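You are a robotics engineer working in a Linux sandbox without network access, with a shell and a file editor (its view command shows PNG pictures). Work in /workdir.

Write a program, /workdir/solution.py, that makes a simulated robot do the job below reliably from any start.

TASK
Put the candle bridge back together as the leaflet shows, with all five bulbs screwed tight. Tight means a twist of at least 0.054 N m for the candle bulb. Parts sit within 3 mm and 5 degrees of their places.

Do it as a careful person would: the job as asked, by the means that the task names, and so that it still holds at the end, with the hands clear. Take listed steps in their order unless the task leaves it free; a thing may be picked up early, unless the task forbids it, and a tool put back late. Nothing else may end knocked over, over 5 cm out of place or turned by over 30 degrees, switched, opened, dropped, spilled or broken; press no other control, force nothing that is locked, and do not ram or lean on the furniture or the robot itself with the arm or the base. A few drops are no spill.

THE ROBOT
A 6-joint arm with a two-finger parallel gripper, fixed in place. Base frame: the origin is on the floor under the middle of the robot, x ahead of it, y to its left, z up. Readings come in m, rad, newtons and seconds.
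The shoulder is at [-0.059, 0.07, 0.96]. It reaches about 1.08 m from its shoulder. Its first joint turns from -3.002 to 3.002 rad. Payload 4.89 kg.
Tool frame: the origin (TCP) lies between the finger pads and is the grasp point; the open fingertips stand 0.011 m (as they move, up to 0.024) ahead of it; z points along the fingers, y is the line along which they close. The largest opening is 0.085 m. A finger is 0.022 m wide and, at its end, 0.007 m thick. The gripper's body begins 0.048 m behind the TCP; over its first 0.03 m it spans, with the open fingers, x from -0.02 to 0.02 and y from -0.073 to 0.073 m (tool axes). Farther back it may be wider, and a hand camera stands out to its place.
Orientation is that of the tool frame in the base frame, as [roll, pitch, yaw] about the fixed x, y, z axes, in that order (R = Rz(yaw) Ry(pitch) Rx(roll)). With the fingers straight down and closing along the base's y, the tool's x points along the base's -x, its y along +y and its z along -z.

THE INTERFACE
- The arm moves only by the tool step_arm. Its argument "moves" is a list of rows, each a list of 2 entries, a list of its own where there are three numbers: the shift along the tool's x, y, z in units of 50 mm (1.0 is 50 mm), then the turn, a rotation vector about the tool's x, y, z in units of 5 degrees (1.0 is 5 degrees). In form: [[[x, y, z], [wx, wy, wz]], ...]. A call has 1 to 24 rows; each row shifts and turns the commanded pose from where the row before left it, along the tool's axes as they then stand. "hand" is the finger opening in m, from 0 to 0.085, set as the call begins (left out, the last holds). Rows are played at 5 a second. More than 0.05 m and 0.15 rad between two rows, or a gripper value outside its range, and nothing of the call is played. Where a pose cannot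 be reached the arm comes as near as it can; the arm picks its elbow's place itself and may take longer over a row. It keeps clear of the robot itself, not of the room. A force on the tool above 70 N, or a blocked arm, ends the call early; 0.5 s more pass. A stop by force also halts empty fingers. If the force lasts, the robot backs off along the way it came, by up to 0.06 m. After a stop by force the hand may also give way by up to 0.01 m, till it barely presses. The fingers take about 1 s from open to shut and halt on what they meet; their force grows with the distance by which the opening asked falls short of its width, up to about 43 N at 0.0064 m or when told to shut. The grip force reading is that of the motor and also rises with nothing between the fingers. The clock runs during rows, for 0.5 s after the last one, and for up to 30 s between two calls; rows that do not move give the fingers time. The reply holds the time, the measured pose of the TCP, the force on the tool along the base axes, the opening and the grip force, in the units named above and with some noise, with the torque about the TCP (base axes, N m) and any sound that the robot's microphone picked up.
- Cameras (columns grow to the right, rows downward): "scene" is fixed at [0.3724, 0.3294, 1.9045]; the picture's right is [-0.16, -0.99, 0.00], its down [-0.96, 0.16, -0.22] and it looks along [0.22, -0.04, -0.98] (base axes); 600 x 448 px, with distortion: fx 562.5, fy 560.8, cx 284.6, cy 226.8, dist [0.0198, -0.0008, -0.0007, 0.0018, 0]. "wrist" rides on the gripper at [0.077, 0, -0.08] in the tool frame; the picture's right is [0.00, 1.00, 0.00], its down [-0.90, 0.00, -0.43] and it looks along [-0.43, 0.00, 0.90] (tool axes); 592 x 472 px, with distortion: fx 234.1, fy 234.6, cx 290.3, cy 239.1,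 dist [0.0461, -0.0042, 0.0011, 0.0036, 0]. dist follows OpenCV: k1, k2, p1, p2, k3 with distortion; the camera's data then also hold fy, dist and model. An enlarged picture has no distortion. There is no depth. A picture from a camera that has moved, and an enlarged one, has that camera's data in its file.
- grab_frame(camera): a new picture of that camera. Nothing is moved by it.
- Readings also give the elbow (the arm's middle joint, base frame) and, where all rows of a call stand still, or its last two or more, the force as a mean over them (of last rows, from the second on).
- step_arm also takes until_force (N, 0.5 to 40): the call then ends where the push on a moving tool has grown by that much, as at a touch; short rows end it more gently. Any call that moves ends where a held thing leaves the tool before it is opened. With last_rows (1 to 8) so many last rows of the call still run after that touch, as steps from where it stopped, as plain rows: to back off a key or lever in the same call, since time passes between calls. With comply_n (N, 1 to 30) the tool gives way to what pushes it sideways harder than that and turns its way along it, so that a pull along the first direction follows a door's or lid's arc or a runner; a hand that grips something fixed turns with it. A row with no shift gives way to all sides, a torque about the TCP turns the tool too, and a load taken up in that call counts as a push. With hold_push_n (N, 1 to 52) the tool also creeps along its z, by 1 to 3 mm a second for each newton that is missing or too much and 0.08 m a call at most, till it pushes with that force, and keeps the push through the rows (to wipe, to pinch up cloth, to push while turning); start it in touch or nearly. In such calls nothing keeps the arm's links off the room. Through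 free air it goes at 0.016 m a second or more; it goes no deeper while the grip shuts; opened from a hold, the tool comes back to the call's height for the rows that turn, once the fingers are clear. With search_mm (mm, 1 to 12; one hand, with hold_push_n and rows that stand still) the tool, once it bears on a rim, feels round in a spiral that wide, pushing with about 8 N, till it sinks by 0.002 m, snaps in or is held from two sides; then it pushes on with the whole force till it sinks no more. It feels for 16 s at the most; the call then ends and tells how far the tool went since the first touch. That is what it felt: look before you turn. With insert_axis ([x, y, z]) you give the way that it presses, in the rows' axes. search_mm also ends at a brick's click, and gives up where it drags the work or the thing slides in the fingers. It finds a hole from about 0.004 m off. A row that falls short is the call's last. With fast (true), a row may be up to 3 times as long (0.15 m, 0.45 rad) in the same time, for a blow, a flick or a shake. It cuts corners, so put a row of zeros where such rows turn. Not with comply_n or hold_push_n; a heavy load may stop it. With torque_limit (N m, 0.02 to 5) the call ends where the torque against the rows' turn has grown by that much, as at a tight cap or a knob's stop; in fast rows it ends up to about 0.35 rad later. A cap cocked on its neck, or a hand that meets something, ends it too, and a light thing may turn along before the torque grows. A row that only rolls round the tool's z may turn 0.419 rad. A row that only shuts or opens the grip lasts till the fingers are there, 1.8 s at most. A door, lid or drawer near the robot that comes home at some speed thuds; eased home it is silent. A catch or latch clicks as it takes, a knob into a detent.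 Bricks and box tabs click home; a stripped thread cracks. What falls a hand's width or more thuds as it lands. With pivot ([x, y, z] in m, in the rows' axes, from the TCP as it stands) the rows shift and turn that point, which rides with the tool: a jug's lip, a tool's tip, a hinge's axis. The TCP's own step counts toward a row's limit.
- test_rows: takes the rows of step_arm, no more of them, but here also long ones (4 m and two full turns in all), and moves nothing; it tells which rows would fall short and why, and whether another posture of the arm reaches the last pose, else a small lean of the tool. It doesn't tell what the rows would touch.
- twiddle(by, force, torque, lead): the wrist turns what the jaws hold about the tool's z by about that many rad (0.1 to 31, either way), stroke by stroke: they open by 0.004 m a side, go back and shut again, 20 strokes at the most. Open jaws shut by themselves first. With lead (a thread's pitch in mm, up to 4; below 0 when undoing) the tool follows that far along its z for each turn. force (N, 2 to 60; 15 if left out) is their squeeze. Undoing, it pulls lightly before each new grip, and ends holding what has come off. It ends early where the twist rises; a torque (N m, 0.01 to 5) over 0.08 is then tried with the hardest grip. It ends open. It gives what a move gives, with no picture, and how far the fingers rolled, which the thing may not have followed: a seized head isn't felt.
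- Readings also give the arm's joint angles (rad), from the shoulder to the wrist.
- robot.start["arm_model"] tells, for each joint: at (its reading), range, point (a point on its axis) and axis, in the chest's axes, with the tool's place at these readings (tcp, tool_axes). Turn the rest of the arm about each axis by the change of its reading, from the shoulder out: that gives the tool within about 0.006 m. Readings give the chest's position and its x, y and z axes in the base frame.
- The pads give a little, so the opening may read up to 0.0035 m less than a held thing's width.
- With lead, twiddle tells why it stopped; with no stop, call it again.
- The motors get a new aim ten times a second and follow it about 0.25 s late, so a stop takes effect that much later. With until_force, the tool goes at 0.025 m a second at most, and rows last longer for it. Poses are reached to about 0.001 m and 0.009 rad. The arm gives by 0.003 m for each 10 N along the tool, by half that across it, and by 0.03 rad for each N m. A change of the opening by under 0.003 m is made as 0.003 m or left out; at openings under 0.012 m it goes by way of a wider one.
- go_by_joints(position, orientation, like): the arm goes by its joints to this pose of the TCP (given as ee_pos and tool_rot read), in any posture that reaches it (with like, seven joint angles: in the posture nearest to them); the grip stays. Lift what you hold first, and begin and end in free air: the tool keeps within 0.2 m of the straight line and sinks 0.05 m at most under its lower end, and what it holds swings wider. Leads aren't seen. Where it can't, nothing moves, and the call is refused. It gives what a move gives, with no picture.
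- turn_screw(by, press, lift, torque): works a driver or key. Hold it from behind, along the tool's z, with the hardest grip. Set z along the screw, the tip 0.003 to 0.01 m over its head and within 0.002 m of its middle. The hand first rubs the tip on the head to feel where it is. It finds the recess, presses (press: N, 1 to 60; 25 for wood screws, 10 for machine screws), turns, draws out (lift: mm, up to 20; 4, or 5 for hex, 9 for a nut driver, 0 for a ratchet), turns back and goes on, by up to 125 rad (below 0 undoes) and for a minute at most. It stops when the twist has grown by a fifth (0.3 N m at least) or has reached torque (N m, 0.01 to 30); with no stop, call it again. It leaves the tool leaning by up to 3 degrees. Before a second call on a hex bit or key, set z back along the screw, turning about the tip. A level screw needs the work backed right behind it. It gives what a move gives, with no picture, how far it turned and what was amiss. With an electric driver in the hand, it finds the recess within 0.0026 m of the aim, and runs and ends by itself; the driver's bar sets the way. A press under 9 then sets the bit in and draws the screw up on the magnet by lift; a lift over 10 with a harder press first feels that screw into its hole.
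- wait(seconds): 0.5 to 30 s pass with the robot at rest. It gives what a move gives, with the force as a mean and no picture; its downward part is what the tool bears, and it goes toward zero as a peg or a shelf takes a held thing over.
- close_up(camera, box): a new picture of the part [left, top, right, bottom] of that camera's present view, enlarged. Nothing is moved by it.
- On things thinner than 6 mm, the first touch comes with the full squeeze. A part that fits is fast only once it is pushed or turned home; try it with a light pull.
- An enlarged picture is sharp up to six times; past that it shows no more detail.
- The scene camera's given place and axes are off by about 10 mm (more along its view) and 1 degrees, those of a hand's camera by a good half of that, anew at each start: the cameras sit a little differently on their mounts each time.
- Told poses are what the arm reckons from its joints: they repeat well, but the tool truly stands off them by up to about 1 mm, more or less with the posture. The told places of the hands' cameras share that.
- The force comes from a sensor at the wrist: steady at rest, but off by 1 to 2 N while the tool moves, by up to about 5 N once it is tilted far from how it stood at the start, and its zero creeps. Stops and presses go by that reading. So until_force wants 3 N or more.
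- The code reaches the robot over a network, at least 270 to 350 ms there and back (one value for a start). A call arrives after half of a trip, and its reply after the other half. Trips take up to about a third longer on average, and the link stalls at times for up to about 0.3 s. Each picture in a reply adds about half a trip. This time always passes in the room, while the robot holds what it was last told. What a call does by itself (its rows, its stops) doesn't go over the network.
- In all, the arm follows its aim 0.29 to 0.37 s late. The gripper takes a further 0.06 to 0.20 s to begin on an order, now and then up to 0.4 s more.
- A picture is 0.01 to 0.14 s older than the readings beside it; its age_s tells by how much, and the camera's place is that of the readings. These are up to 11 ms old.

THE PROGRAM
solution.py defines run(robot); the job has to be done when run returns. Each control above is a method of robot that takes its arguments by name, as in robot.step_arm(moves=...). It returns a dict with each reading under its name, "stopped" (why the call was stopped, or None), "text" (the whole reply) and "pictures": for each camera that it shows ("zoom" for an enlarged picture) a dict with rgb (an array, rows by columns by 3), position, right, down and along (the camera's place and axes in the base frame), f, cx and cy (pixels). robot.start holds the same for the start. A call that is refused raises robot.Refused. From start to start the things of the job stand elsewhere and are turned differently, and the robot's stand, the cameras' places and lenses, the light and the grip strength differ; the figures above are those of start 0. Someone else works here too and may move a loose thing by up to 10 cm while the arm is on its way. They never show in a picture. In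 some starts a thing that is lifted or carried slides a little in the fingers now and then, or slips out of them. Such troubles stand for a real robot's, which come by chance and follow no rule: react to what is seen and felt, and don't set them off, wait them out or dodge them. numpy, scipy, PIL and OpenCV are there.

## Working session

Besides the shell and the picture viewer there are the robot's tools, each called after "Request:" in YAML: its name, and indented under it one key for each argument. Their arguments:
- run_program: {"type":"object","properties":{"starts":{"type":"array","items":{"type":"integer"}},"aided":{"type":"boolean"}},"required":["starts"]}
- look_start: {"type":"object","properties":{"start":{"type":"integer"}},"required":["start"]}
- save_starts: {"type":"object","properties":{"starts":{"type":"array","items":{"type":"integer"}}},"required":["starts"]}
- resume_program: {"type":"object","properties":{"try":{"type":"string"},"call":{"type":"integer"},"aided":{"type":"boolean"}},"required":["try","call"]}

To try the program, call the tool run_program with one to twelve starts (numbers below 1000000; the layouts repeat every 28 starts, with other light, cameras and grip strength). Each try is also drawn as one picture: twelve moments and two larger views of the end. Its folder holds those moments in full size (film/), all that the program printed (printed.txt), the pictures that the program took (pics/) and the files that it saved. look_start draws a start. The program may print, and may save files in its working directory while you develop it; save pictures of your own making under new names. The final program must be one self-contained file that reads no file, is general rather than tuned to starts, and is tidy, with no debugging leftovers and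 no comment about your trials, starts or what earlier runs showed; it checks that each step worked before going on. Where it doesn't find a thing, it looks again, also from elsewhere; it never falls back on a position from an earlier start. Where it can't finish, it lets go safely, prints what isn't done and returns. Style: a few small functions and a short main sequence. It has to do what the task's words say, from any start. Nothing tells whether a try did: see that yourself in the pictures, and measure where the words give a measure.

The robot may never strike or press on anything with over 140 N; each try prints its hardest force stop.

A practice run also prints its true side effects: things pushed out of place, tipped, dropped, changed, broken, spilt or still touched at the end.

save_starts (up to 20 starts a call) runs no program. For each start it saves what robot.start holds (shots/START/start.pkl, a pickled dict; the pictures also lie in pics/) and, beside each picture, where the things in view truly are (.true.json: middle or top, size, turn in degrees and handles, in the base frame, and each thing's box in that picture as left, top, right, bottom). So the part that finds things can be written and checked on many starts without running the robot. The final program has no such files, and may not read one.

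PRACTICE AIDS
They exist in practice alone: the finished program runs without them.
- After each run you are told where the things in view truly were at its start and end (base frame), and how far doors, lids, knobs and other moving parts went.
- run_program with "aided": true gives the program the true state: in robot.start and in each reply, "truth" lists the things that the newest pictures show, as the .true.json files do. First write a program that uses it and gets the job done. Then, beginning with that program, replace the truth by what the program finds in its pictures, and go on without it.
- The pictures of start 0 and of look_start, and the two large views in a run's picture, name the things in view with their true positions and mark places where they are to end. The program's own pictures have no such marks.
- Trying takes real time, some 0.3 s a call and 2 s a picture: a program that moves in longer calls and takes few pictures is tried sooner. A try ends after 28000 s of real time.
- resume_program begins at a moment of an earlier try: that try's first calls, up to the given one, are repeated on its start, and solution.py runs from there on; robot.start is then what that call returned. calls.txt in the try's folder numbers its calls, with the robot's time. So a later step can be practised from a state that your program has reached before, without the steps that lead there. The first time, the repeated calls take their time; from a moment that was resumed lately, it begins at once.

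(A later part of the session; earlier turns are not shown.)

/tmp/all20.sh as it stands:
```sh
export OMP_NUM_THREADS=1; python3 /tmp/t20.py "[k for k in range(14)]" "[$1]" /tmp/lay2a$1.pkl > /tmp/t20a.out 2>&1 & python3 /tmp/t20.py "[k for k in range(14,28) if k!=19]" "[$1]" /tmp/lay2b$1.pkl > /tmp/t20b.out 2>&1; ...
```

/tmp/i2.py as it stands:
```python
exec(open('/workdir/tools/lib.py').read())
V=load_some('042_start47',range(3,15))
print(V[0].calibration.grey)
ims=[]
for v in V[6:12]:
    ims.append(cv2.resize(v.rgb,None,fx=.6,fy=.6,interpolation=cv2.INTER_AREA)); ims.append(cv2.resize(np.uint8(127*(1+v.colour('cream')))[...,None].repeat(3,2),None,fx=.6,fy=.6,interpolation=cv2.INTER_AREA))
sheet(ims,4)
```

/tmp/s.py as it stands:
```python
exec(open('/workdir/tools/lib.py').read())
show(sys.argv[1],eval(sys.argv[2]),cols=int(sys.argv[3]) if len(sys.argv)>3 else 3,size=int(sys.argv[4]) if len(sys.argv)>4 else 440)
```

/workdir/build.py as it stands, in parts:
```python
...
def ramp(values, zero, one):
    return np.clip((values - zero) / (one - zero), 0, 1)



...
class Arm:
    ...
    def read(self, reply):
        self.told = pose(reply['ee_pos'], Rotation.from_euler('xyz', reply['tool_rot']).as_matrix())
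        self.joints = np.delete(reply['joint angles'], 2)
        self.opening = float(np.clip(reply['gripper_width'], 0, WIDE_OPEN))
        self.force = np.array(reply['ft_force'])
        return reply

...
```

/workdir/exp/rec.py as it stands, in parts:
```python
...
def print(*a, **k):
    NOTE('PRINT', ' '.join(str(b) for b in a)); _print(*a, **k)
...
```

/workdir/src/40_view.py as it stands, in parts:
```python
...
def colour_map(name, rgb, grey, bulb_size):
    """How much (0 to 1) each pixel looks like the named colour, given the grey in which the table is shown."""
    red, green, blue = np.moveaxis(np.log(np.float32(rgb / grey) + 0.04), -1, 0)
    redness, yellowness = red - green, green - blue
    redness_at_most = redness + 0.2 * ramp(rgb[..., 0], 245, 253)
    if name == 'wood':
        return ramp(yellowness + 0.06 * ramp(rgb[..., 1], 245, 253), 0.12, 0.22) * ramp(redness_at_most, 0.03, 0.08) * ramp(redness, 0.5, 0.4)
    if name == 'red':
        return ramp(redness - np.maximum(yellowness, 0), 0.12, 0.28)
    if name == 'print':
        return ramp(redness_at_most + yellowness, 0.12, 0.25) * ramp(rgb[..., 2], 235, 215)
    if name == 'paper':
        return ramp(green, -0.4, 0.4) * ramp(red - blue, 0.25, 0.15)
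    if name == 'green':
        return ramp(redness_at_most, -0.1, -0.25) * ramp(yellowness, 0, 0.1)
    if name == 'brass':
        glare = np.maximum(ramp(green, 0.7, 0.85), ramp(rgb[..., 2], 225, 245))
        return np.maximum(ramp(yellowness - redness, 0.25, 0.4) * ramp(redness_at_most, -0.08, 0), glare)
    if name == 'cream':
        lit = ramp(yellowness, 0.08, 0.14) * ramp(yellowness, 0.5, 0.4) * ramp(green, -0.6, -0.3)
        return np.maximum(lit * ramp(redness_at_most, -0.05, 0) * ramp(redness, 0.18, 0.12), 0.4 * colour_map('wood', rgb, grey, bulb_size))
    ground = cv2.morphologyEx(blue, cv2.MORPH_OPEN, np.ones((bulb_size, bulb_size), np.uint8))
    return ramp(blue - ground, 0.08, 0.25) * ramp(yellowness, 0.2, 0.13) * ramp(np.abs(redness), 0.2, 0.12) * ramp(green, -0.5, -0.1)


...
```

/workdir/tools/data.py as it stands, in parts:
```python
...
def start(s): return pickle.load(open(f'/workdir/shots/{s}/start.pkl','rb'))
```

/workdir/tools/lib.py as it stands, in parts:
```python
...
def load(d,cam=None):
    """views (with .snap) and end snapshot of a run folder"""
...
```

View /tmp/a.png

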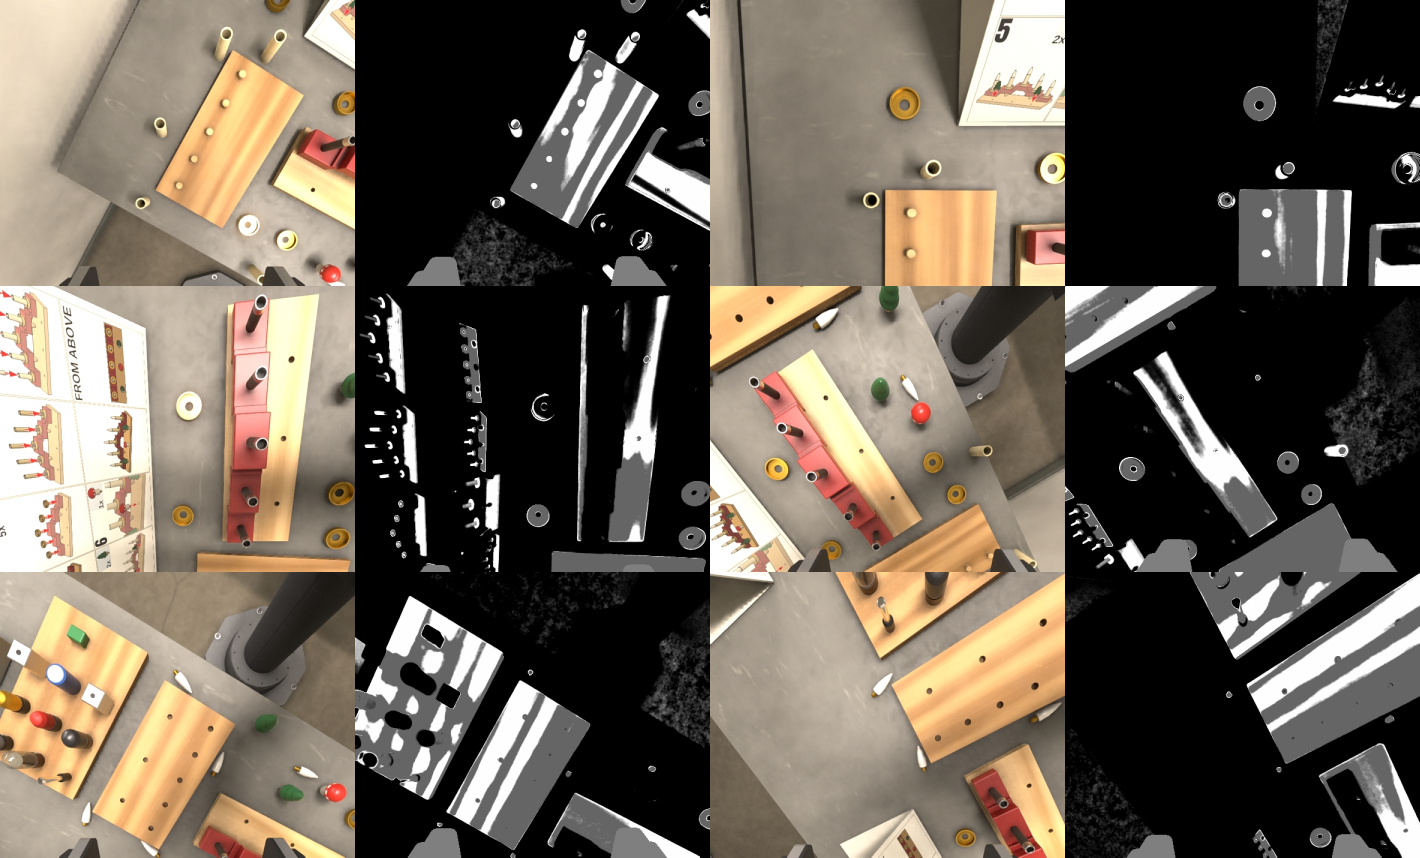

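```bash
cd /workdir && cat /tmp/t20.py; cat > /tmp/g1.py <<'E'
import pickle,glob,numpy as np,re
np.set_printoptions(precision=0,suppress=True)
G={}
for d in sorted(glob.glob('/workdir/runs/0[2-4]*_start*/log.pkl')):
    try: L=pickle.load(open(d,'rb'))
    except Exception as e: continue
    s=L[-1][1] if L[-1][0]=='end' else None
    if s and 'grey' in s: G[int(re.search(r'start(\d+)',d).group(1))]=(np.array(s['grey']),d.split('/')[-2])
for k,(g,d) in sorted(G.items(),key=lambda a:a[1][0][0]): print(d,g,'%.2f %.2f'%(g[0]/g[1],g[2]/g[1]),end=' | ')
E
python3 /tmp/g1.py; ls shots | wc -l
```

```text
exec(open('/workdir/tools/replay.py').read())
res={}
for g in eval(sys.argv[2]):
  for k in eval(sys.argv[1]):
    t=time.time(); NOTES.clear()
    try:
        r=Replay(RUNS[k],g); r.get_bearings()
    except Exception as e:
        print(k,g,'FAIL',repr(e),flush=True); continue
    res[k,g]=([(q.shape.name,q.pose) for q in r.fixed],[(q.shape.name,q.pose) for q in r.loose])
    pickle.dump(res,open(sys.argv[3],'wb'))
    tr=[x for x in truth(k) if x['name'] in SHAPES and SHAPES[x['name']] in RESTING_LEANS]
    miss=[(x['name'],np.round(x['centre'],3).tolist()) for x in tr if not any(p.shape.name==x['name'] and length(p.middle-x['centre'])<0.015 for p in r.loose)]
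    extra=[(p.shape.name,np.round(carry(inverse(r.table.pose),p.middle),2).tolist()) for p in r.loose if (p.shape is not BULB or sum(q.shape is BULB for q in r.loose)>5) and not any(p.shape.name==x['name'] and length(p.middle-x['centre'])<0.015 for x in tr)]
    print(k,g,[sum(p.shape is s for p in r.loose) for s in RESTING_LEANS],'truth',len(tr),'miss',miss,'extra',extra,[('hole %.2f %.2f'%n[2:]) for n in NOTES if n[0]=='hole' and n[3]>0.36],flush=True)
028_start32 [55. 51. 44.] 1.09 0.87 | 042_start98 [71. 67. 61.] 1.05 0.90 | 032_start7 [73. 67. 59.] 1.09 0.87 | 028_start35 [78. 74. 68.] 1.04 0.91 | 030_start6 [82. 77. 66.] 1.08 0.86 | 042_start96 [83. 82. 77.] 1.01 0.94 | 022_start4 [83. 79. 72.] 1.05 0.91 | 035_start17 [84. 83. 75.] 1.02 0.91 | 023_start10 [85. 81. 73.] 1.04 0.90 | 041_start58 [86. 82. 75.] 1.04 0.91 | 023_start9 [87. 77. 65.] 1.13 0.85 | 042_start88 [88. 81. 70.] 1.09 0.87 | 030_start23 [89. 84. 76.] 1.06 0.91 | 020_start0 [89. 82. 72.] 1.09 0.88 | 028_start30 [90. 84. 74.] 1.07 0.87 | 029_start53 [91. 91. 86.] 1.00 0.94 | 034_start11 [91. 83. 74.] 1.10 0.89 | 029_start54 [91. 89. 83.] 1.02 0.93 | 042_start102 [91. 83. 74.] 1.10 0.89 | 028_start43 [92. 87. 78.] 1.05 0.90 | 042_start111 [92. 91. 87.] 1.01 0.96 | 028_start36 [93. 90. 81.] 1.03 0.90 | 028_start40 [93. 92. 83.] 1.01 0.91 | 028_start33 [93. 89. 78.] 1.04 0.88 | 036_start77 [93. 86. 76.] 1.08 0.88 | 036_start73 [93. 90. 80.] 1.04 0.89 | 024_start3 [93. 92. 83.] 1.02 0.91 | 041_start89 [95. 90. 79.] 1.06 0.88 | 030_start21 [95. 89. 78.] 1.07 0.89 | 029_start50 [95. 92. 82.] 1.03 0.89 | 028_start46 [95. 86. 76.] 1.11 0.88 | 041_start97 [96. 90. 81.] 1.06 0.90 | 028_start41 [96. 87. 74.] 1.10 0.85 | 023_start1 [98. 91. 80.] 1.07 0.88 | 028_start45 [99. 95. 86.] 1.04 0.90 | 042_start107 [100.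  90.  78.] 1.11 0.86 | 029_start55 [101.  96.  88.] 1.05 0.91 | 041_start108 [104.  98.  86.] 1.07 0.88 | 028_start42 [107. 103.  93.] 1.04 0.91 | 029_start52 [109. 105.  97.] 1.04 0.93 | 036_start76 [109. 107.  99.] 1.03 0.93 | 022_start2 [110.  95.  80.] 1.15 0.84 | 032_start16 [111. 102.  90.] 1.09 0.88 | 042_start110 [113. 105.  92.] 1.07 0.88 | 028_start34 [117. 117. 111.] 1.00 0.95 | 031_start20 [124. 113.  97.] 1.09 0.86 | 042_start47 [156. 145. 130.] 1.08 0.90 | 28
```

Request:
save_starts:
  starts: [200,201,202,203,204,205,206,207,208,209,210,211,212,213,214,215,216,217,218,219]

```text
shots/200: start.pkl, pics/000_scene.true.json, pics/000_wrist.true.json
shots/201: start.pkl, pics/000_scene.true.json, pics/000_wrist.true.json
shots/202: start.pkl, pics/000_scene.true.json, pics/000_wrist.true.json
shots/203: start.pkl, pics/000_scene.true.json, pics/000_wrist.true.json
shots/204: start.pkl, pics/000_scene.true.json, pics/000_wrist.true.json
shots/205: start.pkl, pics/000_scene.true.json, pics/000_wrist.true.json
shots/206: start.pkl, pics/000_scene.true.json, pics/000_wrist.true.json
shots/207: start.pkl, pics/000_scene.true.json, pics/000_wrist.true.json
shots/208: start.pkl, pics/000_scene.true.json, pics/000_wrist.true.json
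shots/209: start.pkl, pics/000_scene.true.json, pics/000_wrist.true.json
shots/210: start.pkl, pics/000_scene.true.json, pics/000_wrist.true.json
shots/211: start.pkl, pics/000_scene.true.json, pics/000_wrist.true.json
shots/212: start.pkl, pics/000_scene.true.json, pics/000_wrist.true.json
shots/213: start.pkl, pics/000_scene.true.json, pics/000_wrist.true.json
shots/214: start.pkl, pics/000_scene.true.json, pics/000_wrist.true.json
shots/215: start.pkl, pics/000_scene.true.json, pics/000_wrist.true.json
shots/216: start.pkl, pics/000_scene.true.json, pics/000_wrist.true.json
shots/217: start.pkl, pics/000_scene.true.json, pics/000_wrist.true.json
shots/218: start.pkl, pics/000_scene.true.json, pics/000_wrist.true.json
shots/219: start.pkl, pics/000_scene.true.json, pics/000_wrist.true.json
```

```bash
cd /workdir && cat tools/replay.py
```

```text
exec(open('/workdir/tools/lib.py').read())
import json,types
NOTES=[]
def NOTE(*a): NOTES.append(a)
def exposed(d,idx,grey=None):
    V=load_some(d,idx); cam=V[0].calibration
    if grey:
        k=grey/np.median(V[1].rgb[100:300,150:450,1]) if cam.grey[0]==90 else grey/cam.grey[1]
        out=[]
        for v in V:
            im=v.rgb*k+(np.random.default_rng(0).normal(0,1.5,v.rgb.shape) if k<1 else 0)
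            out.append(View(cam,dict(v.meta,rgb=np.uint8(np.clip(im+.5,0,255))),v.told,v.opening,v.distance))
        V=out
    cam.mount=np.zeros(6); cam.joint_errors=np.zeros(6); return V
class Replay(Workplace):
    def __init__(self,d,grey=None,upto=15):
        L=[l for l in pickle.load(open(f'/workdir/runs/{d}/log.pkl','rb')) if l[0]=='view']
        first=next((i for i,l in enumerate(L) if l[4]),3)
        self.V=exposed(d,[i for i in [0,1,2,*range(first,first+12)] if i<len(L)],grey)
        sc=json.load(open(f'/workdir/runs/{d}/pics/000_scene.json'))
        self.arm=types.SimpleNamespace(calibration=self.V[0].calibration,robot=types.SimpleNamespace(start=dict(pictures=dict(scene=sc))))
        self.bridge=self.table=self.leaflet=self.held=None; self.boards,self.furniture,self.loose,self.filled=[],[],[],[]
    def overview(self,aim,turned): return self.V[:3] if turned==0 else []
    def bridge_views(self,_): return self.V[3:9]
    def table_views(self,*a): return self.V[9:15]
RUNS={0:'020_start0',1:'023_start1',3:'024_start3',9:'023_start9',10:'023_start10',11:'024_start11',16:'024_start16',20:'024_start20',21:'018_start21',23:'018_start23'}
for d in os.listdir('/workdir/runs'):
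    if d[:3] in('028','029'): RUNS[int(d[9:])%28]=d

RUNS.update({21:'030_start21',17:'030_start17',6:'030_start6',23:'030_start23'})
```

Request:
save_starts:
  starts: [220,221,222,223,224,225,226,227,228,229,230,231,232,233,234,235,236,237,238,239]

```text
shots/220: start.pkl, pics/000_scene.true.json, pics/000_wrist.true.json
shots/221: start.pkl, pics/000_scene.true.json, pics/000_wrist.true.json
shots/222: start.pkl, pics/000_scene.true.json, pics/000_wrist.true.json
shots/223: start.pkl, pics/000_scene.true.json, pics/000_wrist.true.json
shots/224: start.pkl, pics/000_scene.true.json, pics/000_wrist.true.json
shots/225: start.pkl, pics/000_scene.true.json, pics/000_wrist.true.json
shots/226: start.pkl, pics/000_scene.true.json, pics/000_wrist.true.json
shots/227: start.pkl, pics/000_scene.true.json, pics/000_wrist.true.json
shots/228: start.pkl, pics/000_scene.true.json, pics/000_wrist.true.json
shots/229: start.pkl, pics/000_scene.true.json, pics/000_wrist.true.json
shots/230: start.pkl, pics/000_scene.true.json, pics/000_wrist.true.json
shots/231: start.pkl, pics/000_scene.true.json, pics/000_wrist.true.json
shots/232: start.pkl, pics/000_scene.true.json, pics/000_wrist.true.json
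shots/233: start.pkl, pics/000_scene.true.json, pics/000_wrist.true.json
shots/234: start.pkl, pics/000_scene.true.json, pics/000_wrist.true.json
shots/235: start.pkl, pics/000_scene.true.json, pics/000_wrist.true.json
shots/236: start.pkl, pics/000_scene.true.json, pics/000_wrist.true.json
shots/237: start.pkl, pics/000_scene.true.json, pics/000_wrist.true.json
shots/238: start.pkl, pics/000_scene.true.json, pics/000_wrist.true.json
shots/239: start.pkl, pics/000_scene.true.json, pics/000_wrist.true.json
```

Request:
save_starts:
  starts: [240,241,242,243,244,245,246,247,248,249,250,251,252,253,254,255,256,257,258,259]

```text
shots/240: start.pkl, pics/000_scene.true.json, pics/000_wrist.true.json
shots/241: start.pkl, pics/000_scene.true.json, pics/000_wrist.true.json
shots/242: start.pkl, pics/000_scene.true.json, pics/000_wrist.true.json
shots/243: start.pkl, pics/000_scene.true.json, pics/000_wrist.true.json
shots/244: start.pkl, pics/000_scene.true.json, pics/000_wrist.true.json
shots/245: start.pkl, pics/000_scene.true.json, pics/000_wrist.true.json
shots/246: start.pkl, pics/000_scene.true.json, pics/000_wrist.true.json
shots/247: start.pkl, pics/000_scene.true.json, pics/000_wrist.true.json
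shots/248: start.pkl, pics/000_scene.true.json, pics/000_wrist.true.json
shots/249: start.pkl, pics/000_scene.true.json, pics/000_wrist.true.json
shots/250: start.pkl, pics/000_scene.true.json, pics/000_wrist.true.json
shots/251: start.pkl, pics/000_scene.true.json, pics/000_wrist.true.json
shots/252: start.pkl, pics/000_scene.true.json, pics/000_wrist.true.json
shots/253: start.pkl, pics/000_scene.true.json, pics/000_wrist.true.json
shots/254: start.pkl, pics/000_scene.true.json, pics/000_wrist.true.json
shots/255: start.pkl, pics/000_scene.true.json, pics/000_wrist.true.json
shots/256: start.pkl, pics/000_scene.true.json, pics/000_wrist.true.json
shots/257: start.pkl, pics/000_scene.true.json, pics/000_wrist.true.json
shots/258: start.pkl, pics/000_scene.true.json, pics/000_wrist.true.json
shots/259: start.pkl, pics/000_scene.true.json, pics/000_wrist.true.json
```

Request:
save_starts:
  starts: [260,261,262,263,264,265,266,267,268,269,270,271,272,273,274,275,276,277,278,279]

```text
shots/260: start.pkl, pics/000_scene.true.json, pics/000_wrist.true.json
shots/261: start.pkl, pics/000_scene.true.json, pics/000_wrist.true.json
shots/262: start.pkl, pics/000_scene.true.json, pics/000_wrist.true.json
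shots/263: start.pkl, pics/000_scene.true.json, pics/000_wrist.true.json
shots/264: start.pkl, pics/000_scene.true.json, pics/000_wrist.true.json
shots/265: start.pkl, pics/000_scene.true.json, pics/000_wrist.true.json
shots/266: start.pkl, pics/000_scene.true.json, pics/000_wrist.true.json
shots/267: start.pkl, pics/000_scene.true.json, pics/000_wrist.true.json
shots/268: start.pkl, pics/000_scene.true.json, pics/000_wrist.true.json
shots/269: start.pkl, pics/000_scene.true.json, pics/000_wrist.true.json
shots/270: start.pkl, pics/000_scene.true.json, pics/000_wrist.true.json
shots/271: start.pkl, pics/000_scene.true.json, pics/000_wrist.true.json
shots/272: start.pkl, pics/000_scene.true.json, pics/000_wrist.true.json
shots/273: start.pkl, pics/000_scene.true.json, pics/000_wrist.true.json
shots/274: start.pkl, pics/000_scene.true.json, pics/000_wrist.true.json
shots/275: start.pkl, pics/000_scene.true.json, pics/000_wrist.true.json
shots/276: start.pkl, pics/000_scene.true.json, pics/000_wrist.true.json
shots/277: start.pkl, pics/000_scene.true.json, pics/000_wrist.true.json
shots/278: start.pkl, pics/000_scene.true.json, pics/000_wrist.true.json
shots/279: start.pkl, pics/000_scene.true.json, pics/000_wrist.true.json
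```

Request:
save_starts:
  starts: [280,281,282,283,284,285,286,287,288,289,290,291,292,293,294,295,296,297,298,299]

```text
shots/280: start.pkl, pics/000_scene.true.json, pics/000_wrist.true.json
shots/281: start.pkl, pics/000_scene.true.json, pics/000_wrist.true.json
shots/282: start.pkl, pics/000_scene.true.json, pics/000_wrist.true.json
shots/283: start.pkl, pics/000_scene.true.json, pics/000_wrist.true.json
shots/284: start.pkl, pics/000_scene.true.json, pics/000_wrist.true.json
shots/285: start.pkl, pics/000_scene.true.json, pics/000_wrist.true.json
shots/286: start.pkl, pics/000_scene.true.json, pics/000_wrist.true.json
shots/287: start.pkl, pics/000_scene.true.json, pics/000_wrist.true.json
shots/288: start.pkl, pics/000_scene.true.json, pics/000_wrist.true.json
shots/289: start.pkl, pics/000_scene.true.json, pics/000_wrist.true.json
shots/290: start.pkl, pics/000_scene.true.json, pics/000_wrist.true.json
shots/291: start.pkl, pics/000_scene.true.json, pics/000_wrist.true.json
shots/292: start.pkl, pics/000_scene.true.json, pics/000_wrist.true.json
shots/293: start.pkl, pics/000_scene.true.json, pics/000_wrist.true.json
shots/294: start.pkl, pics/000_scene.true.json, pics/000_wrist.true.json
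shots/295: start.pkl, pics/000_scene.true.json, pics/000_wrist.true.json
shots/296: start.pkl, pics/000_scene.true.json, pics/000_wrist.true.json
shots/297: start.pkl, pics/000_scene.true.json, pics/000_wrist.true.json
shots/298: start.pkl, pics/000_scene.true.json, pics/000_wrist.true.json
shots/299: start.pkl, pics/000_scene.true.json, pics/000_wrist.true.json
```

Request:
save_starts:
  starts: [300,301,302,303,304,305,306,307,308,309,310,311,47,32,34,110]

```text
shots/300: start.pkl, pics/000_scene.true.json, pics/000_wrist.true.json
shots/301: start.pkl, pics/000_scene.true.json, pics/000_wrist.true.json
shots/302: start.pkl, pics/000_scene.true.json, pics/000_wrist.true.json
shots/303: start.pkl, pics/000_scene.true.json, pics/000_wrist.true.json
shots/304: start.pkl, pics/000_scene.true.json, pics/000_wrist.true.json
shots/305: start.pkl, pics/000_scene.true.json, pics/000_wrist.true.json
shots/306: start.pkl, pics/000_scene.true.json, pics/000_wrist.true.json
shots/307: start.pkl, pics/000_scene.true.json, pics/000_wrist.true.json
shots/308: start.pkl, pics/000_scene.true.json, pics/000_wrist.true.json
shots/309: start.pkl, pics/000_scene.true.json, pics/000_wrist.true.json
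shots/310: start.pkl, pics/000_scene.true.json, pics/000_wrist.true.json
shots/311: start.pkl, pics/000_scene.true.json, pics/000_wrist.true.json
shots/47: start.pkl, pics/000_scene.true.json, pics/000_wrist.true.json
shots/32: start.pkl, pics/000_scene.true.json, pics/000_wrist.true.json
shots/34: start.pkl, pics/000_scene.true.json, pics/000_wrist.true.json
shots/110: start.pkl, pics/000_scene.true.json, pics/000_wrist.true.json
```

```bash
cd /workdir && cat > /tmp/g2.py <<'E'
import pickle,glob,numpy as np,os,cv2
np.set_printoptions(precision=0,suppress=True)
R=[]
for k in sorted(int(d) for d in os.listdir('/workdir/shots')):
    s=pickle.load(open(f'/workdir/shots/{k}/start.pkl','rb')); im=np.asarray(s['pictures']['wrist']['rgb'])[...,:3]
    R.append((k,np.median(im[:380].reshape(-1,3),0),im))
# relative to the layout's median
for lay in range(28):
    pass
rel={}
for k,m,im in R:
    ref=np.median([m2 for k2,m2,_ in R if k2%28==k%28],0); rel[k]=m/ref
S=sorted(R,key=lambda r:r[1][1])
print(' | '.join('%d(%d) %s'%(k,k%28,m) for k,m,_ in S[:10])); print(' | '.join('%d(%d) %s'%(k,k%28,m) for k,m,_ in S[-14:]))
S2=sorted(R,key=lambda r:r[1][2]/r[1][0])
print(' | '.join('%d(%d) %s'%(k,k%28,m) for k,m,_ in S2[:5])); print(' | '.join('%d(%d) %s'%(k,k%28,m) for k,m,_ in S2[-5:]))
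sel=S[:6]+S[-12:]+S2[:3]+S2[-3:]
M=np.zeros((4*189,6*237,3),np.uint8)
for i,(k,m,im) in enumerate(sel):
    t=cv2.resize(im,(237,189),interpolation=cv2.INTER_AREA); cv2.putText(t,str(k),(3,15),0,.5,(0,255,255),1); M[i//6*189:i//6*189+189,i%6*237:i%6*237+237]=t
cv2.imwrite('/tmp/a.png',M[...,::-1])
E
python3 /tmp/g2.py
```

```text
32(4) [53. 47. 39.] | 19(19) [58. 53. 43.] | 206(10) [62. 56. 47.] | 307(27) [68. 63. 53.] | 218(22) [70. 65. 55.] | 219(23) [73. 65. 54.] | 227(3) [73. 66. 54.] | 283(3) [74. 66. 55.] | 0(0) [76. 67. 53.] | 6(6) [76. 67. 53.]
222(26) [109.  99.  80.] | 258(6) [106.  99.  83.] | 278(26) [109. 100.  80.] | 291(11) [106. 100.  86.] | 202(6) [107. 101.  83.] | 214(18) [109. 101.  92.] | 24(24) [115. 103.  81.] | 251(27) [113. 104.  88.] | 1(1) [118. 108.  88.] | 260(8) [118. 109.  91.] | 110(26) [122. 110.  89.] | 298(18) [132. 124. 105.] | 47(19) [157. 139. 116.] | 223(27) [149. 141. 120.]
292(12) [93. 76. 60.] | 2(2) [102.  86.  66.] | 240(16) [102.  88.  67.] | 267(15) [85. 75. 58.] | 301(21) [85. 73. 58.]
214(18) [109. 101.  92.] | 34(6) [95. 92. 82.] | 262(10) [86. 87. 75.] | 277(25) [100.  98.  89.] | 289(9) [90. 95. 85.]
```

View /tmp/a.png

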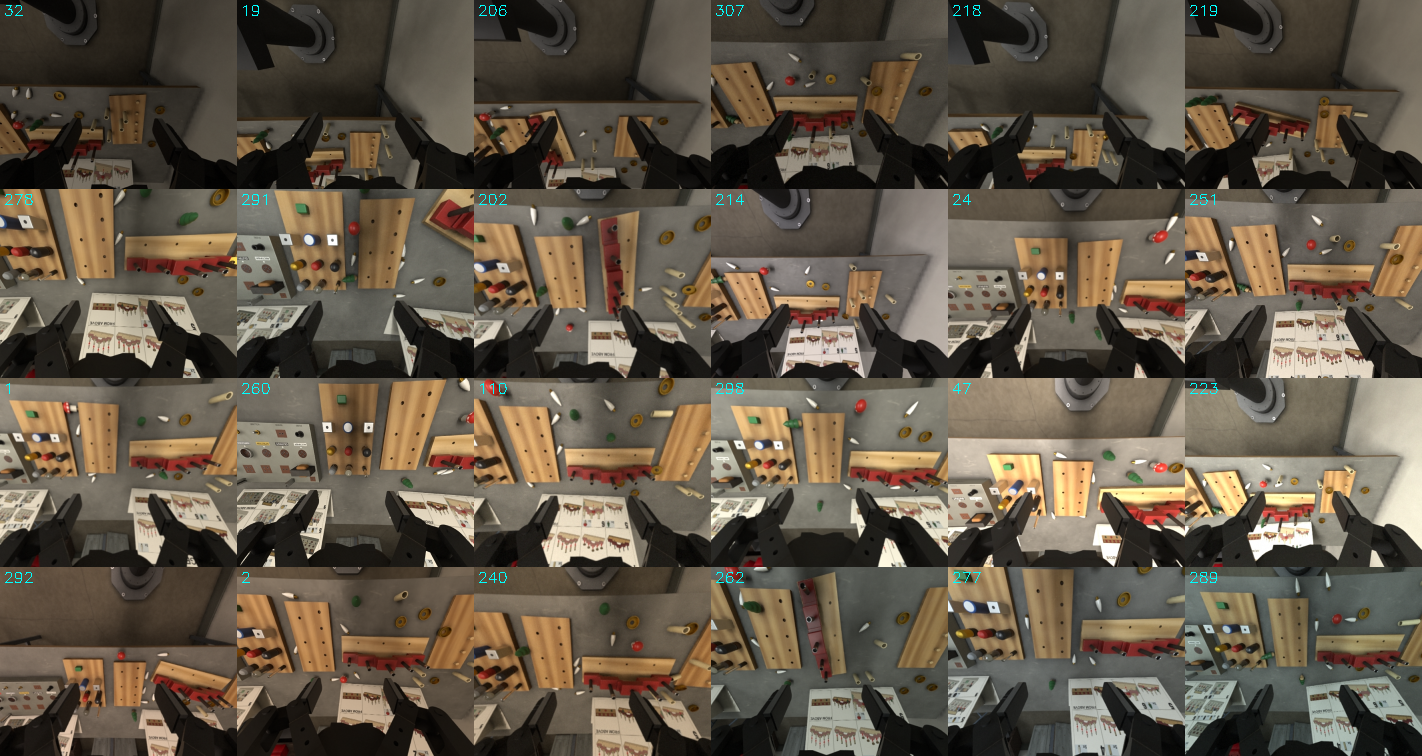

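```bash
cd /workdir && python3 - <<'E'
import re
p='src/40_view.py'; s=open(p).read()
s=s.replace("""    redness_at_most = redness + 0.2 * ramp(rgb[..., 0], 245, 253)
""","""    clipped = ramp(rgb[..., 0], 245, 253)
    redness_at_most = redness + 0.2 * clipped
""")
s=s.replace("""        lit = ramp(yellowness, 0.08, 0.14) * ramp(yellowness, 0.5, 0.4) * ramp(green, -0.6, -0.3)
        return np.maximum(lit * ramp(redness_at_most, -0.05, 0) * ramp(redness, 0.18, 0.12), 0.4 * colour_map('wood', rgb, grey, bulb_size))
""","""        lit = ramp(yellowness, 0.08, 0.14) * ramp(yellowness, 0.5, 0.4) * ramp(green, -0.6, -0.3)
        sure = lit * ramp(redness, -0.05, 0) * ramp(redness, 0.18, 0.12) * (1 - clipped)
        return np.maximum(sure, np.maximum(0.4 * colour_map('wood', rgb, grey, bulb_size), 0.5 * clipped))
""")
open(p,'w').write(s)
p='tools/replay.py'; s=open(p).read()
s+="\nRUNS[19]='042_start47'\n"
open(p,'w').write(s)
E
sed -i 's/ if k!=19//' /tmp/all20.sh; time python3 /tmp/t20.py "[19]" "[None]" /tmp/x.pkl; python3 /tmp/i2.py
```

```text
19 None [5, 2, 1, 5, 5] truth 15 miss [] extra [] []
[155.998 144.962 130.261]
real	0m17.660s
user	0m21.251s
sys	0m0.463s
```

View /tmp/a.png

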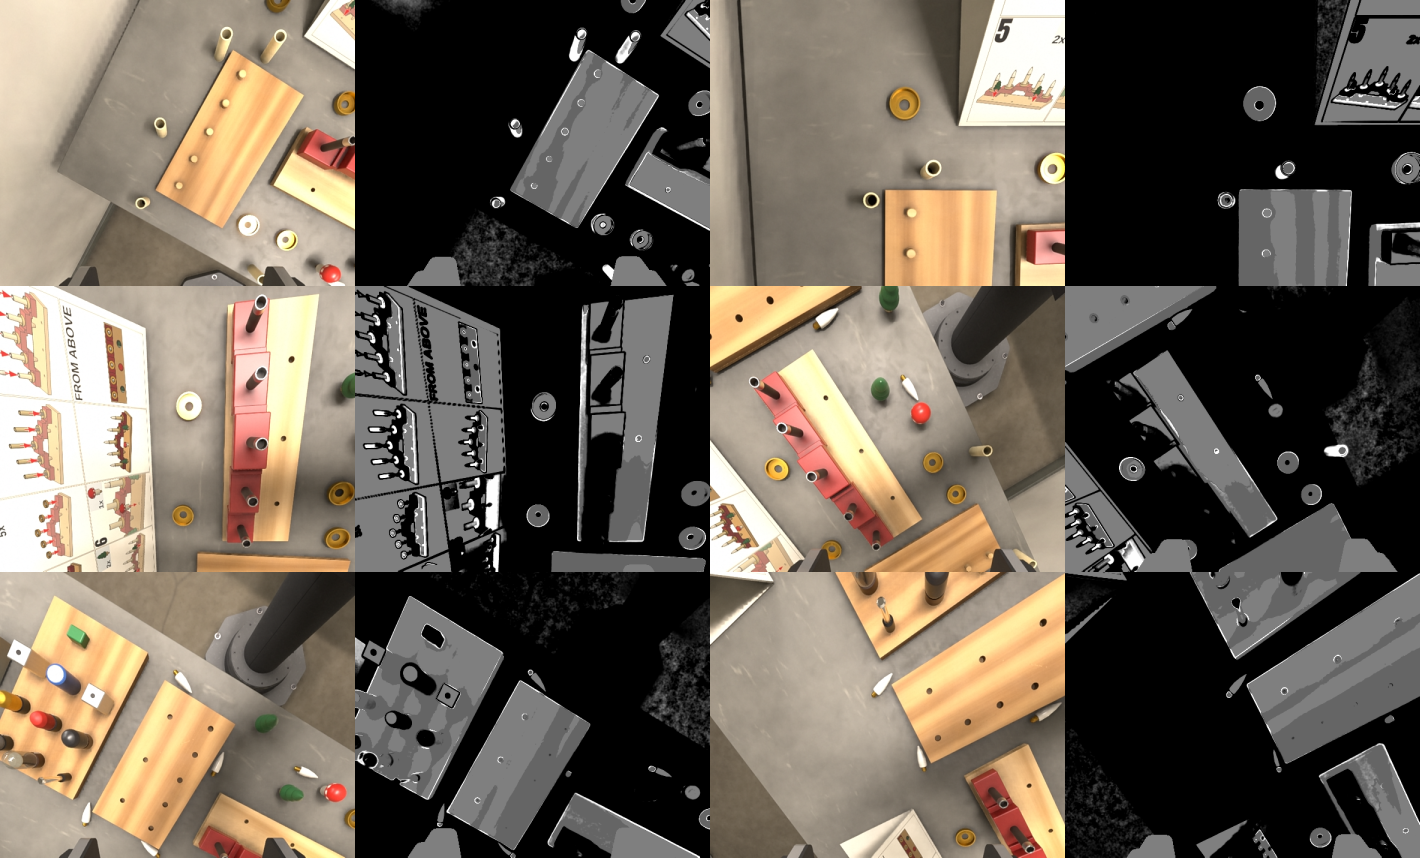

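```bash
cd /workdir && (for g in 150 None; do echo "G $g"; bash /tmp/all20.sh $g; done > /tmp/all.out 2>&1 &) ; for s in 110 96 88 107; do echo == $s; grep -B7 -A3 " PRINT " runs/042_start$s/notes.txt | cut -c1-210 | head -60; done
```

```text
== 110
v50 c130 sits <ring [636 131 892] t11> 0.35 (0.91 2.19 47.76) 11.27
v51 c132 slid (0.70 0.67 0.61) (0.01 -0.15 -0.38)
v51 c132 bridge <bridge [606 129 822] t0>
v51 c132 sits <ring [636 130 845] t2> 0.02 (0.24 0.09 1.15) 1.68
v52 c135 slid (0.74) (-0.29 0.15 -0.36)
v52 c135 bridge <bridge [605 130 822] t0>
v52 c135 sits <ring [635 130 907] t6> 0.03 (-1.00 0.30 63.12) 6.23
v52 c135 PRINT drip ring at +0 mm: the drip ring is not in its seat
v60 c151 hole <bulb [636 129 919] t2> -0.19 0.33
v60 c151 survey False [<tree [506 131 777] t0> <tree [437   4 777] t0> <toadstool [ 379 -217  767] t0> <sleeve [437 297 748] t90> <sleeve [745 519 770] t1> <sleeve [732 468 769] t0> <sleeve [483 532 770] t0> <s
v61 c152 slid (0.70 0.68 0.62) (0.14 0.15 -0.33)
--
v61 c152 sits <ring [636 129 904] t4> 0.10 (0.03 -0.10 59.91) 3.69
v62 c154 slid (0.70 0.67 0.61) (0.28 -0.01 -0.63)
v62 c154 bridge <bridge [606 129 822] t0>
v62 c154 sits <ring [635 130 845] t5> 0.04 (-1.35 0.87 0.70) 5.22
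v63 c156 slid (0.73) (-0.45 0.17 -0.72)
v63 c156 bridge <bridge [605 130 822] t0>
v63 c156 sits <ring [639 131 903] t3> 0.05 (4.07 1.68 59.36) 3.65
v63 c156 PRINT drip ring at +0 mm: no drip ring is in view
v77 c186 hole <bulb [635 130 920] t3> -0.31 0.23
v77 c186 survey True [<ring [628 104 845] t0> <tree [506 131 777] t0> <tree [437   4 777] t0> <toadstool [ 378 -217  768] t0> <sleeve [437 297 748] t90> <sleeve [731 468 770] t0> <sleeve [483 532 770] t1> <slee
v78 c187 slid (0.73) (0.25 -0.15 -0.33)
--
v186 c527 sits <bulb [636 130 918] t1> 0.99 (0.72 0.39 0.11) 0.88
v186 c527 sits <tree [573 235 784] t1> 0.72 (0.25 1.08 -0.86) 0.68
v186 c527 sits <tree [573 235 784] t1> 0.87 (-0.09 0.33 -1.76) 0.64
v186 c527 sits <tree [574  24 783] t0> 0.83 (0.52 -0.44 -1.31) 0.40
v186 c527 sits <tree [573  25 784] t2> 0.65 (0.24 1.57 -1.45) 1.85
v186 c527 sits <toadstool [575 130 773] t2> 1.02 (1.73 1.41 -1.81) 1.90
v186 c527 sits <toadstool [573 131 773] t2> 1.09 (-1.08 0.65 -3.30) 1.92
v186 c527 PRINT the candle bridge is together and its bulbs are tight
== 96
v26 c69 slid (0.94) (0.20 -0.18 -0.22)
v26 c69 bridge <bridge [662 183 823] t0>
v26 c69 sits <ring [653  41 791] t1> 1.01 (0.30 0.40 0.62) 0.90
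v28 c73 inspect <ring [830 358 746] t0> [<ring [829 359 746] t0> <sleeve [858 303 770] t0>] []
v28 c73 plan cost 1.4 tilt 0/0 w 39.4+5.0
v29 c76 pre <ring [829 359 746] t0> 0.89 (0.25 -0.14 0.00)
v29 c78 grip None 0.33 0.00 39.40 (-0.10 -0.30 0.20)
v29 c80 PRINT drip ring at -70 mm: the fingers did not get hold of the drip ring
v31 c84 inspect <ring [689 460 757] t1> [<ring [688 461 758] t0>] []
v31 c84 plan cost 1.3 tilt 0/0 w 39.4+5.0
v32 c87 pre <ring [688 461 758] t0> 0.84 (-0.27 0.42 0.00)
--
v42 c114 slid (0.88) (-0.13 -0.18 0.43)
v42 c114 bridge <bridge [661 184 823] t0>
v42 c115 insert None 60.97 60.00 (0.53 0.02) (0.40 0.30 0.90)
v43 c118 slid (0.89) (-0.14 0.09 0.48)
v43 c118 bridge <bridge [661 184 823] t0>
v43 c118 sits <ring [671 108 817] t4> 0.92 (0.15 -0.57 -1.02) 3.46
v45 c122 inspect <ring [829 359 746] t0> [<sleeve [858 302 770] t0>] []
v45 c122 PRINT drip ring at +0 mm: the drip ring is not where it was
v45 c122 PRINT drip ring at +0 mm: no drip ring is in view
v53 c138 survey False [<ring [803 265 746] t0> <tree [827 140 778] t0> <tree [902 -68 776] t1> <toadstool [ 524 -151  768] t1> <sleeve [859 302 770] t0> <sleeve [899 538 770] t1> <sleeve [517 420 770] t0> <slee
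v54 c139 slid (0.89) (0.03 0.08 0.53)
v54 c139 bridge <bridge [661 184 823] t0>
--
v158 c472 sits <bulb [689 175 918] t0> 1.06 (-0.08 0.05 0.15) 0.39
v158 c472 sits <tree [659 293 784] t0> 0.84 (1.29 0.18 -1.69) 0.18
v158 c472 sits <tree [658 293 785] t0> 0.94 (0.20 0.64 -1.13) 0.48
v158 c472 sits <tree [601  91 784] t1> 0.87 (0.18 0.23 -1.31) 0.66
v158 c472 sits <tree [600  91 785] t1> 0.73 (-0.55 1.33 -1.13) 0.92
v158 c472 sits <toadstool [629 191 774] t3> 0.98 (-1.02 -0.36 -1.58) 2.69
v158 c472 sits <toadstool [628 193 772] t7> 1.10 (-2.35 -2.16 -3.89) 6.87
v158 c472 PRINT the candle bridge is together and its bulbs are tight
== 88
v2 c7 large candle bridge 0.38 0.97
v2 c7 boards (1.40 1.33 1.00 1.44 1.79 1.05 0.85 1.29 0.88)
v2 c7 PRINT looking again: a board is not in view
v5 c14 large candle bridge 0.45 0.95
v5 c14 boards (1.47 1.31 1.02 1.35 1.69 1.13 0.75 1.19 1.64)
v5 c14 large leaflet 0.79 0.75
--
v152 c447 sits <tree [622  55 783] t0> 0.80 (0.51 -0.89 -1.54) 0.06
v152 c447 sits <tree [621  56 785] t1> 0.66 (-0.29 0.97 -1.19) 1.45
v152 c447 sits <toadstool [625 161 771] t1> 1.06 (1.24 0.53 -4.35) 1.56
v152 c447 sits <toadstool [622 164 772] t1> 1.10 (-1.22 2.49 -4.55) 0.75
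v153 c448 slid (0.97) (-0.14 -0.16 0.59)
v153 c448 bridge <bridge [655 160 823] t0>
v153 c448 sits <toadstool [623 162 775] t0> 1.10 (-0.62 0.87 -1.45) 0.44
v153 c448 PRINT the candle bridge is together and its bulbs are tight
== 107
v114 c346 bridge <bridge [511 277 823] t0>
v114 c346 sits <bulb [503 353 892] t0> 0.88 (0.33 0.31 1.51) 0.25
v116 c350 inspect <bulb [502  79 748] t89> [<bulb [501  79 748] t89>] []
v116 c350 plan cost 3.3 tilt 1/90 w 49.0+5.0
v117 c352 pre <bulb [501  79 748] t89> 0.99 (0.15 0.03 0.00)
v117 c354 grip None 0.41 49.90 49.00 (-0.50 0.50 0.80)
v117 c355 free False (0.10 0.50 -0.30)
v117 c357 PRINT candle bulb at +0 mm: stopped in row 6: the held thing left the tool
v117 c358 PRINT candle bulb at +0 mm: the candle bulb has slipped out of the fingers
v125 c374 survey False [<tree [391 -12 777] t0> <tree [383  47 777] t1> <toadstool [714 143 768] t1> <bulb [619 190 748] t90>]
v126 c375 slid (0.74) (-0.36 -0.23 0.52)
v126 c375 bridge <bridge [511 277 823] t0>
--
v156 c470 sits <bulb [483 286 918] t0> 0.75 (-0.28 0.33 0.73) 0.10
v156 c470 sits <tree [512 167 788] t1> 0.68 (0.34 -0.22 2.08) 0.50
v156 c470 sits <tree [512 167 785] t1> 0.80 (0.71 -0.84 -0.33) 1.30
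v156 c470 sits <tree [572 368 785] t0> 0.94 (-0.31 0.18 0.11) 0.43
v156 c470 sits <tree [573 368 784] t0> 0.80 (0.46 -0.42 -1.67) 0.03
v156 c470 sits <toadstool [542 269 773] t1> 1.10 (0.34 1.53 -2.99) 1.01
v156 c470 sits <toadstool [543 268 775] t0> 1.10 (0.14 -0.13 -0.55) 0.41
v156 c470 PRINT the candle bridge is together and its bulbs are tight
```

```bash
cd /workdir && awk '$1=="v45",$1=="v50"' runs/042_start110/notes.txt | grep -v sits | cut -c1-200; grep -E "^v(7[7-9]|8[0-6]) " runs/042_start110/notes.txt | grep -v sits | cut -c1-200; python3 /tmp/s.py 042_start110 "[47,48,49,50,51,52]" 3 440
```

```text
v45 c119 slid (0.90) (0.38 0.77 0.39)
v45 c119 bridge <bridge [605 130 823] t0>
v46 c121 held <ring [642 147 924] t5> 0.80 (17.01 1.68 -7.28) 5.08
v47 c122 slid (0.82) (0.66 -0.38 0.05)
v47 c122 bridge <bridge [606 130 823] t0>
v48 c124 held <ring [635 130 931] t0> 0.86 (-0.27 -0.01 0.46) 0.23
v49 c125 slid (0.89) (-0.14 -0.06 0.33)
v49 c125 bridge <bridge [606 130 823] t0>
v49 c126 insert stopped in row 7: FORCE -0.45 54.00 (-0.30 -0.05) (-0.60 0.50 -1.30)
v49 c127 felt stopped in row 1: it sank and bears again, or is held from two sides
v49 c127 feel True 56.38 (-1.59 -2.55) (-0.80 -0.30 -0.20)
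v50 c130 slid (0.86) (-0.14 -0.23 0.09)
v77 c186 hole <bulb [635 130 920] t3> -0.31 0.23
v77 c186 survey True [<ring [628 104 845] t0> <tree [506 131 777] t0> <tree [437   4 777] t0> <toadstool [ 378 -217  768] t0> <sleeve [437 297 748] t90> <sleeve [731 468 770] t0> <sleeve [483 532 770]
v78 c187 slid (0.73) (0.25 -0.15 -0.33)
v78 c187 bridge <bridge [605 129 822] t0>
v79 c189 slid (0.81) (0.02 0.38 -0.36)
v79 c189 bridge <bridge [605 130 822] t0>
v80 c191 slid (0.70 0.67 0.61) (0.06 -0.19 -0.32)
v80 c191 bridge <bridge [605 129 822] t0>
v82 c195 inspect <ring [628 104 845] t0> [<ring [628 104 845] t0>] []
v82 c195 plan cost 1.3 tilt 0/0 w 39.4+5.0
v83 c197 pre <ring [628 104 845] t0> 0.92 (-0.12 -0.16 0.00)
v83 c199 grip None 0.12 38.90 39.40 (-1.00 -0.50 -0.10)
v83 c200 free False (-0.30 0.60 -0.50)
v84 c203 held <ring [635 130 931] t1> 0.90 (0.47 -0.06 -0.49) 0.54
v85 c204 slid (0.71 0.67 0.62) (0.06 0.41 -0.12)
v85 c204 bridge <bridge [606 130 823] t0>
v85 c205 insert None 59.33 60.00 (-0.65 -0.04) (-0.50 0.10 -0.10)
v86 c208 slid (0.74) (-0.29 -0.10 0.28)
v86 c208 bridge <bridge [605 130 823] t0>
```

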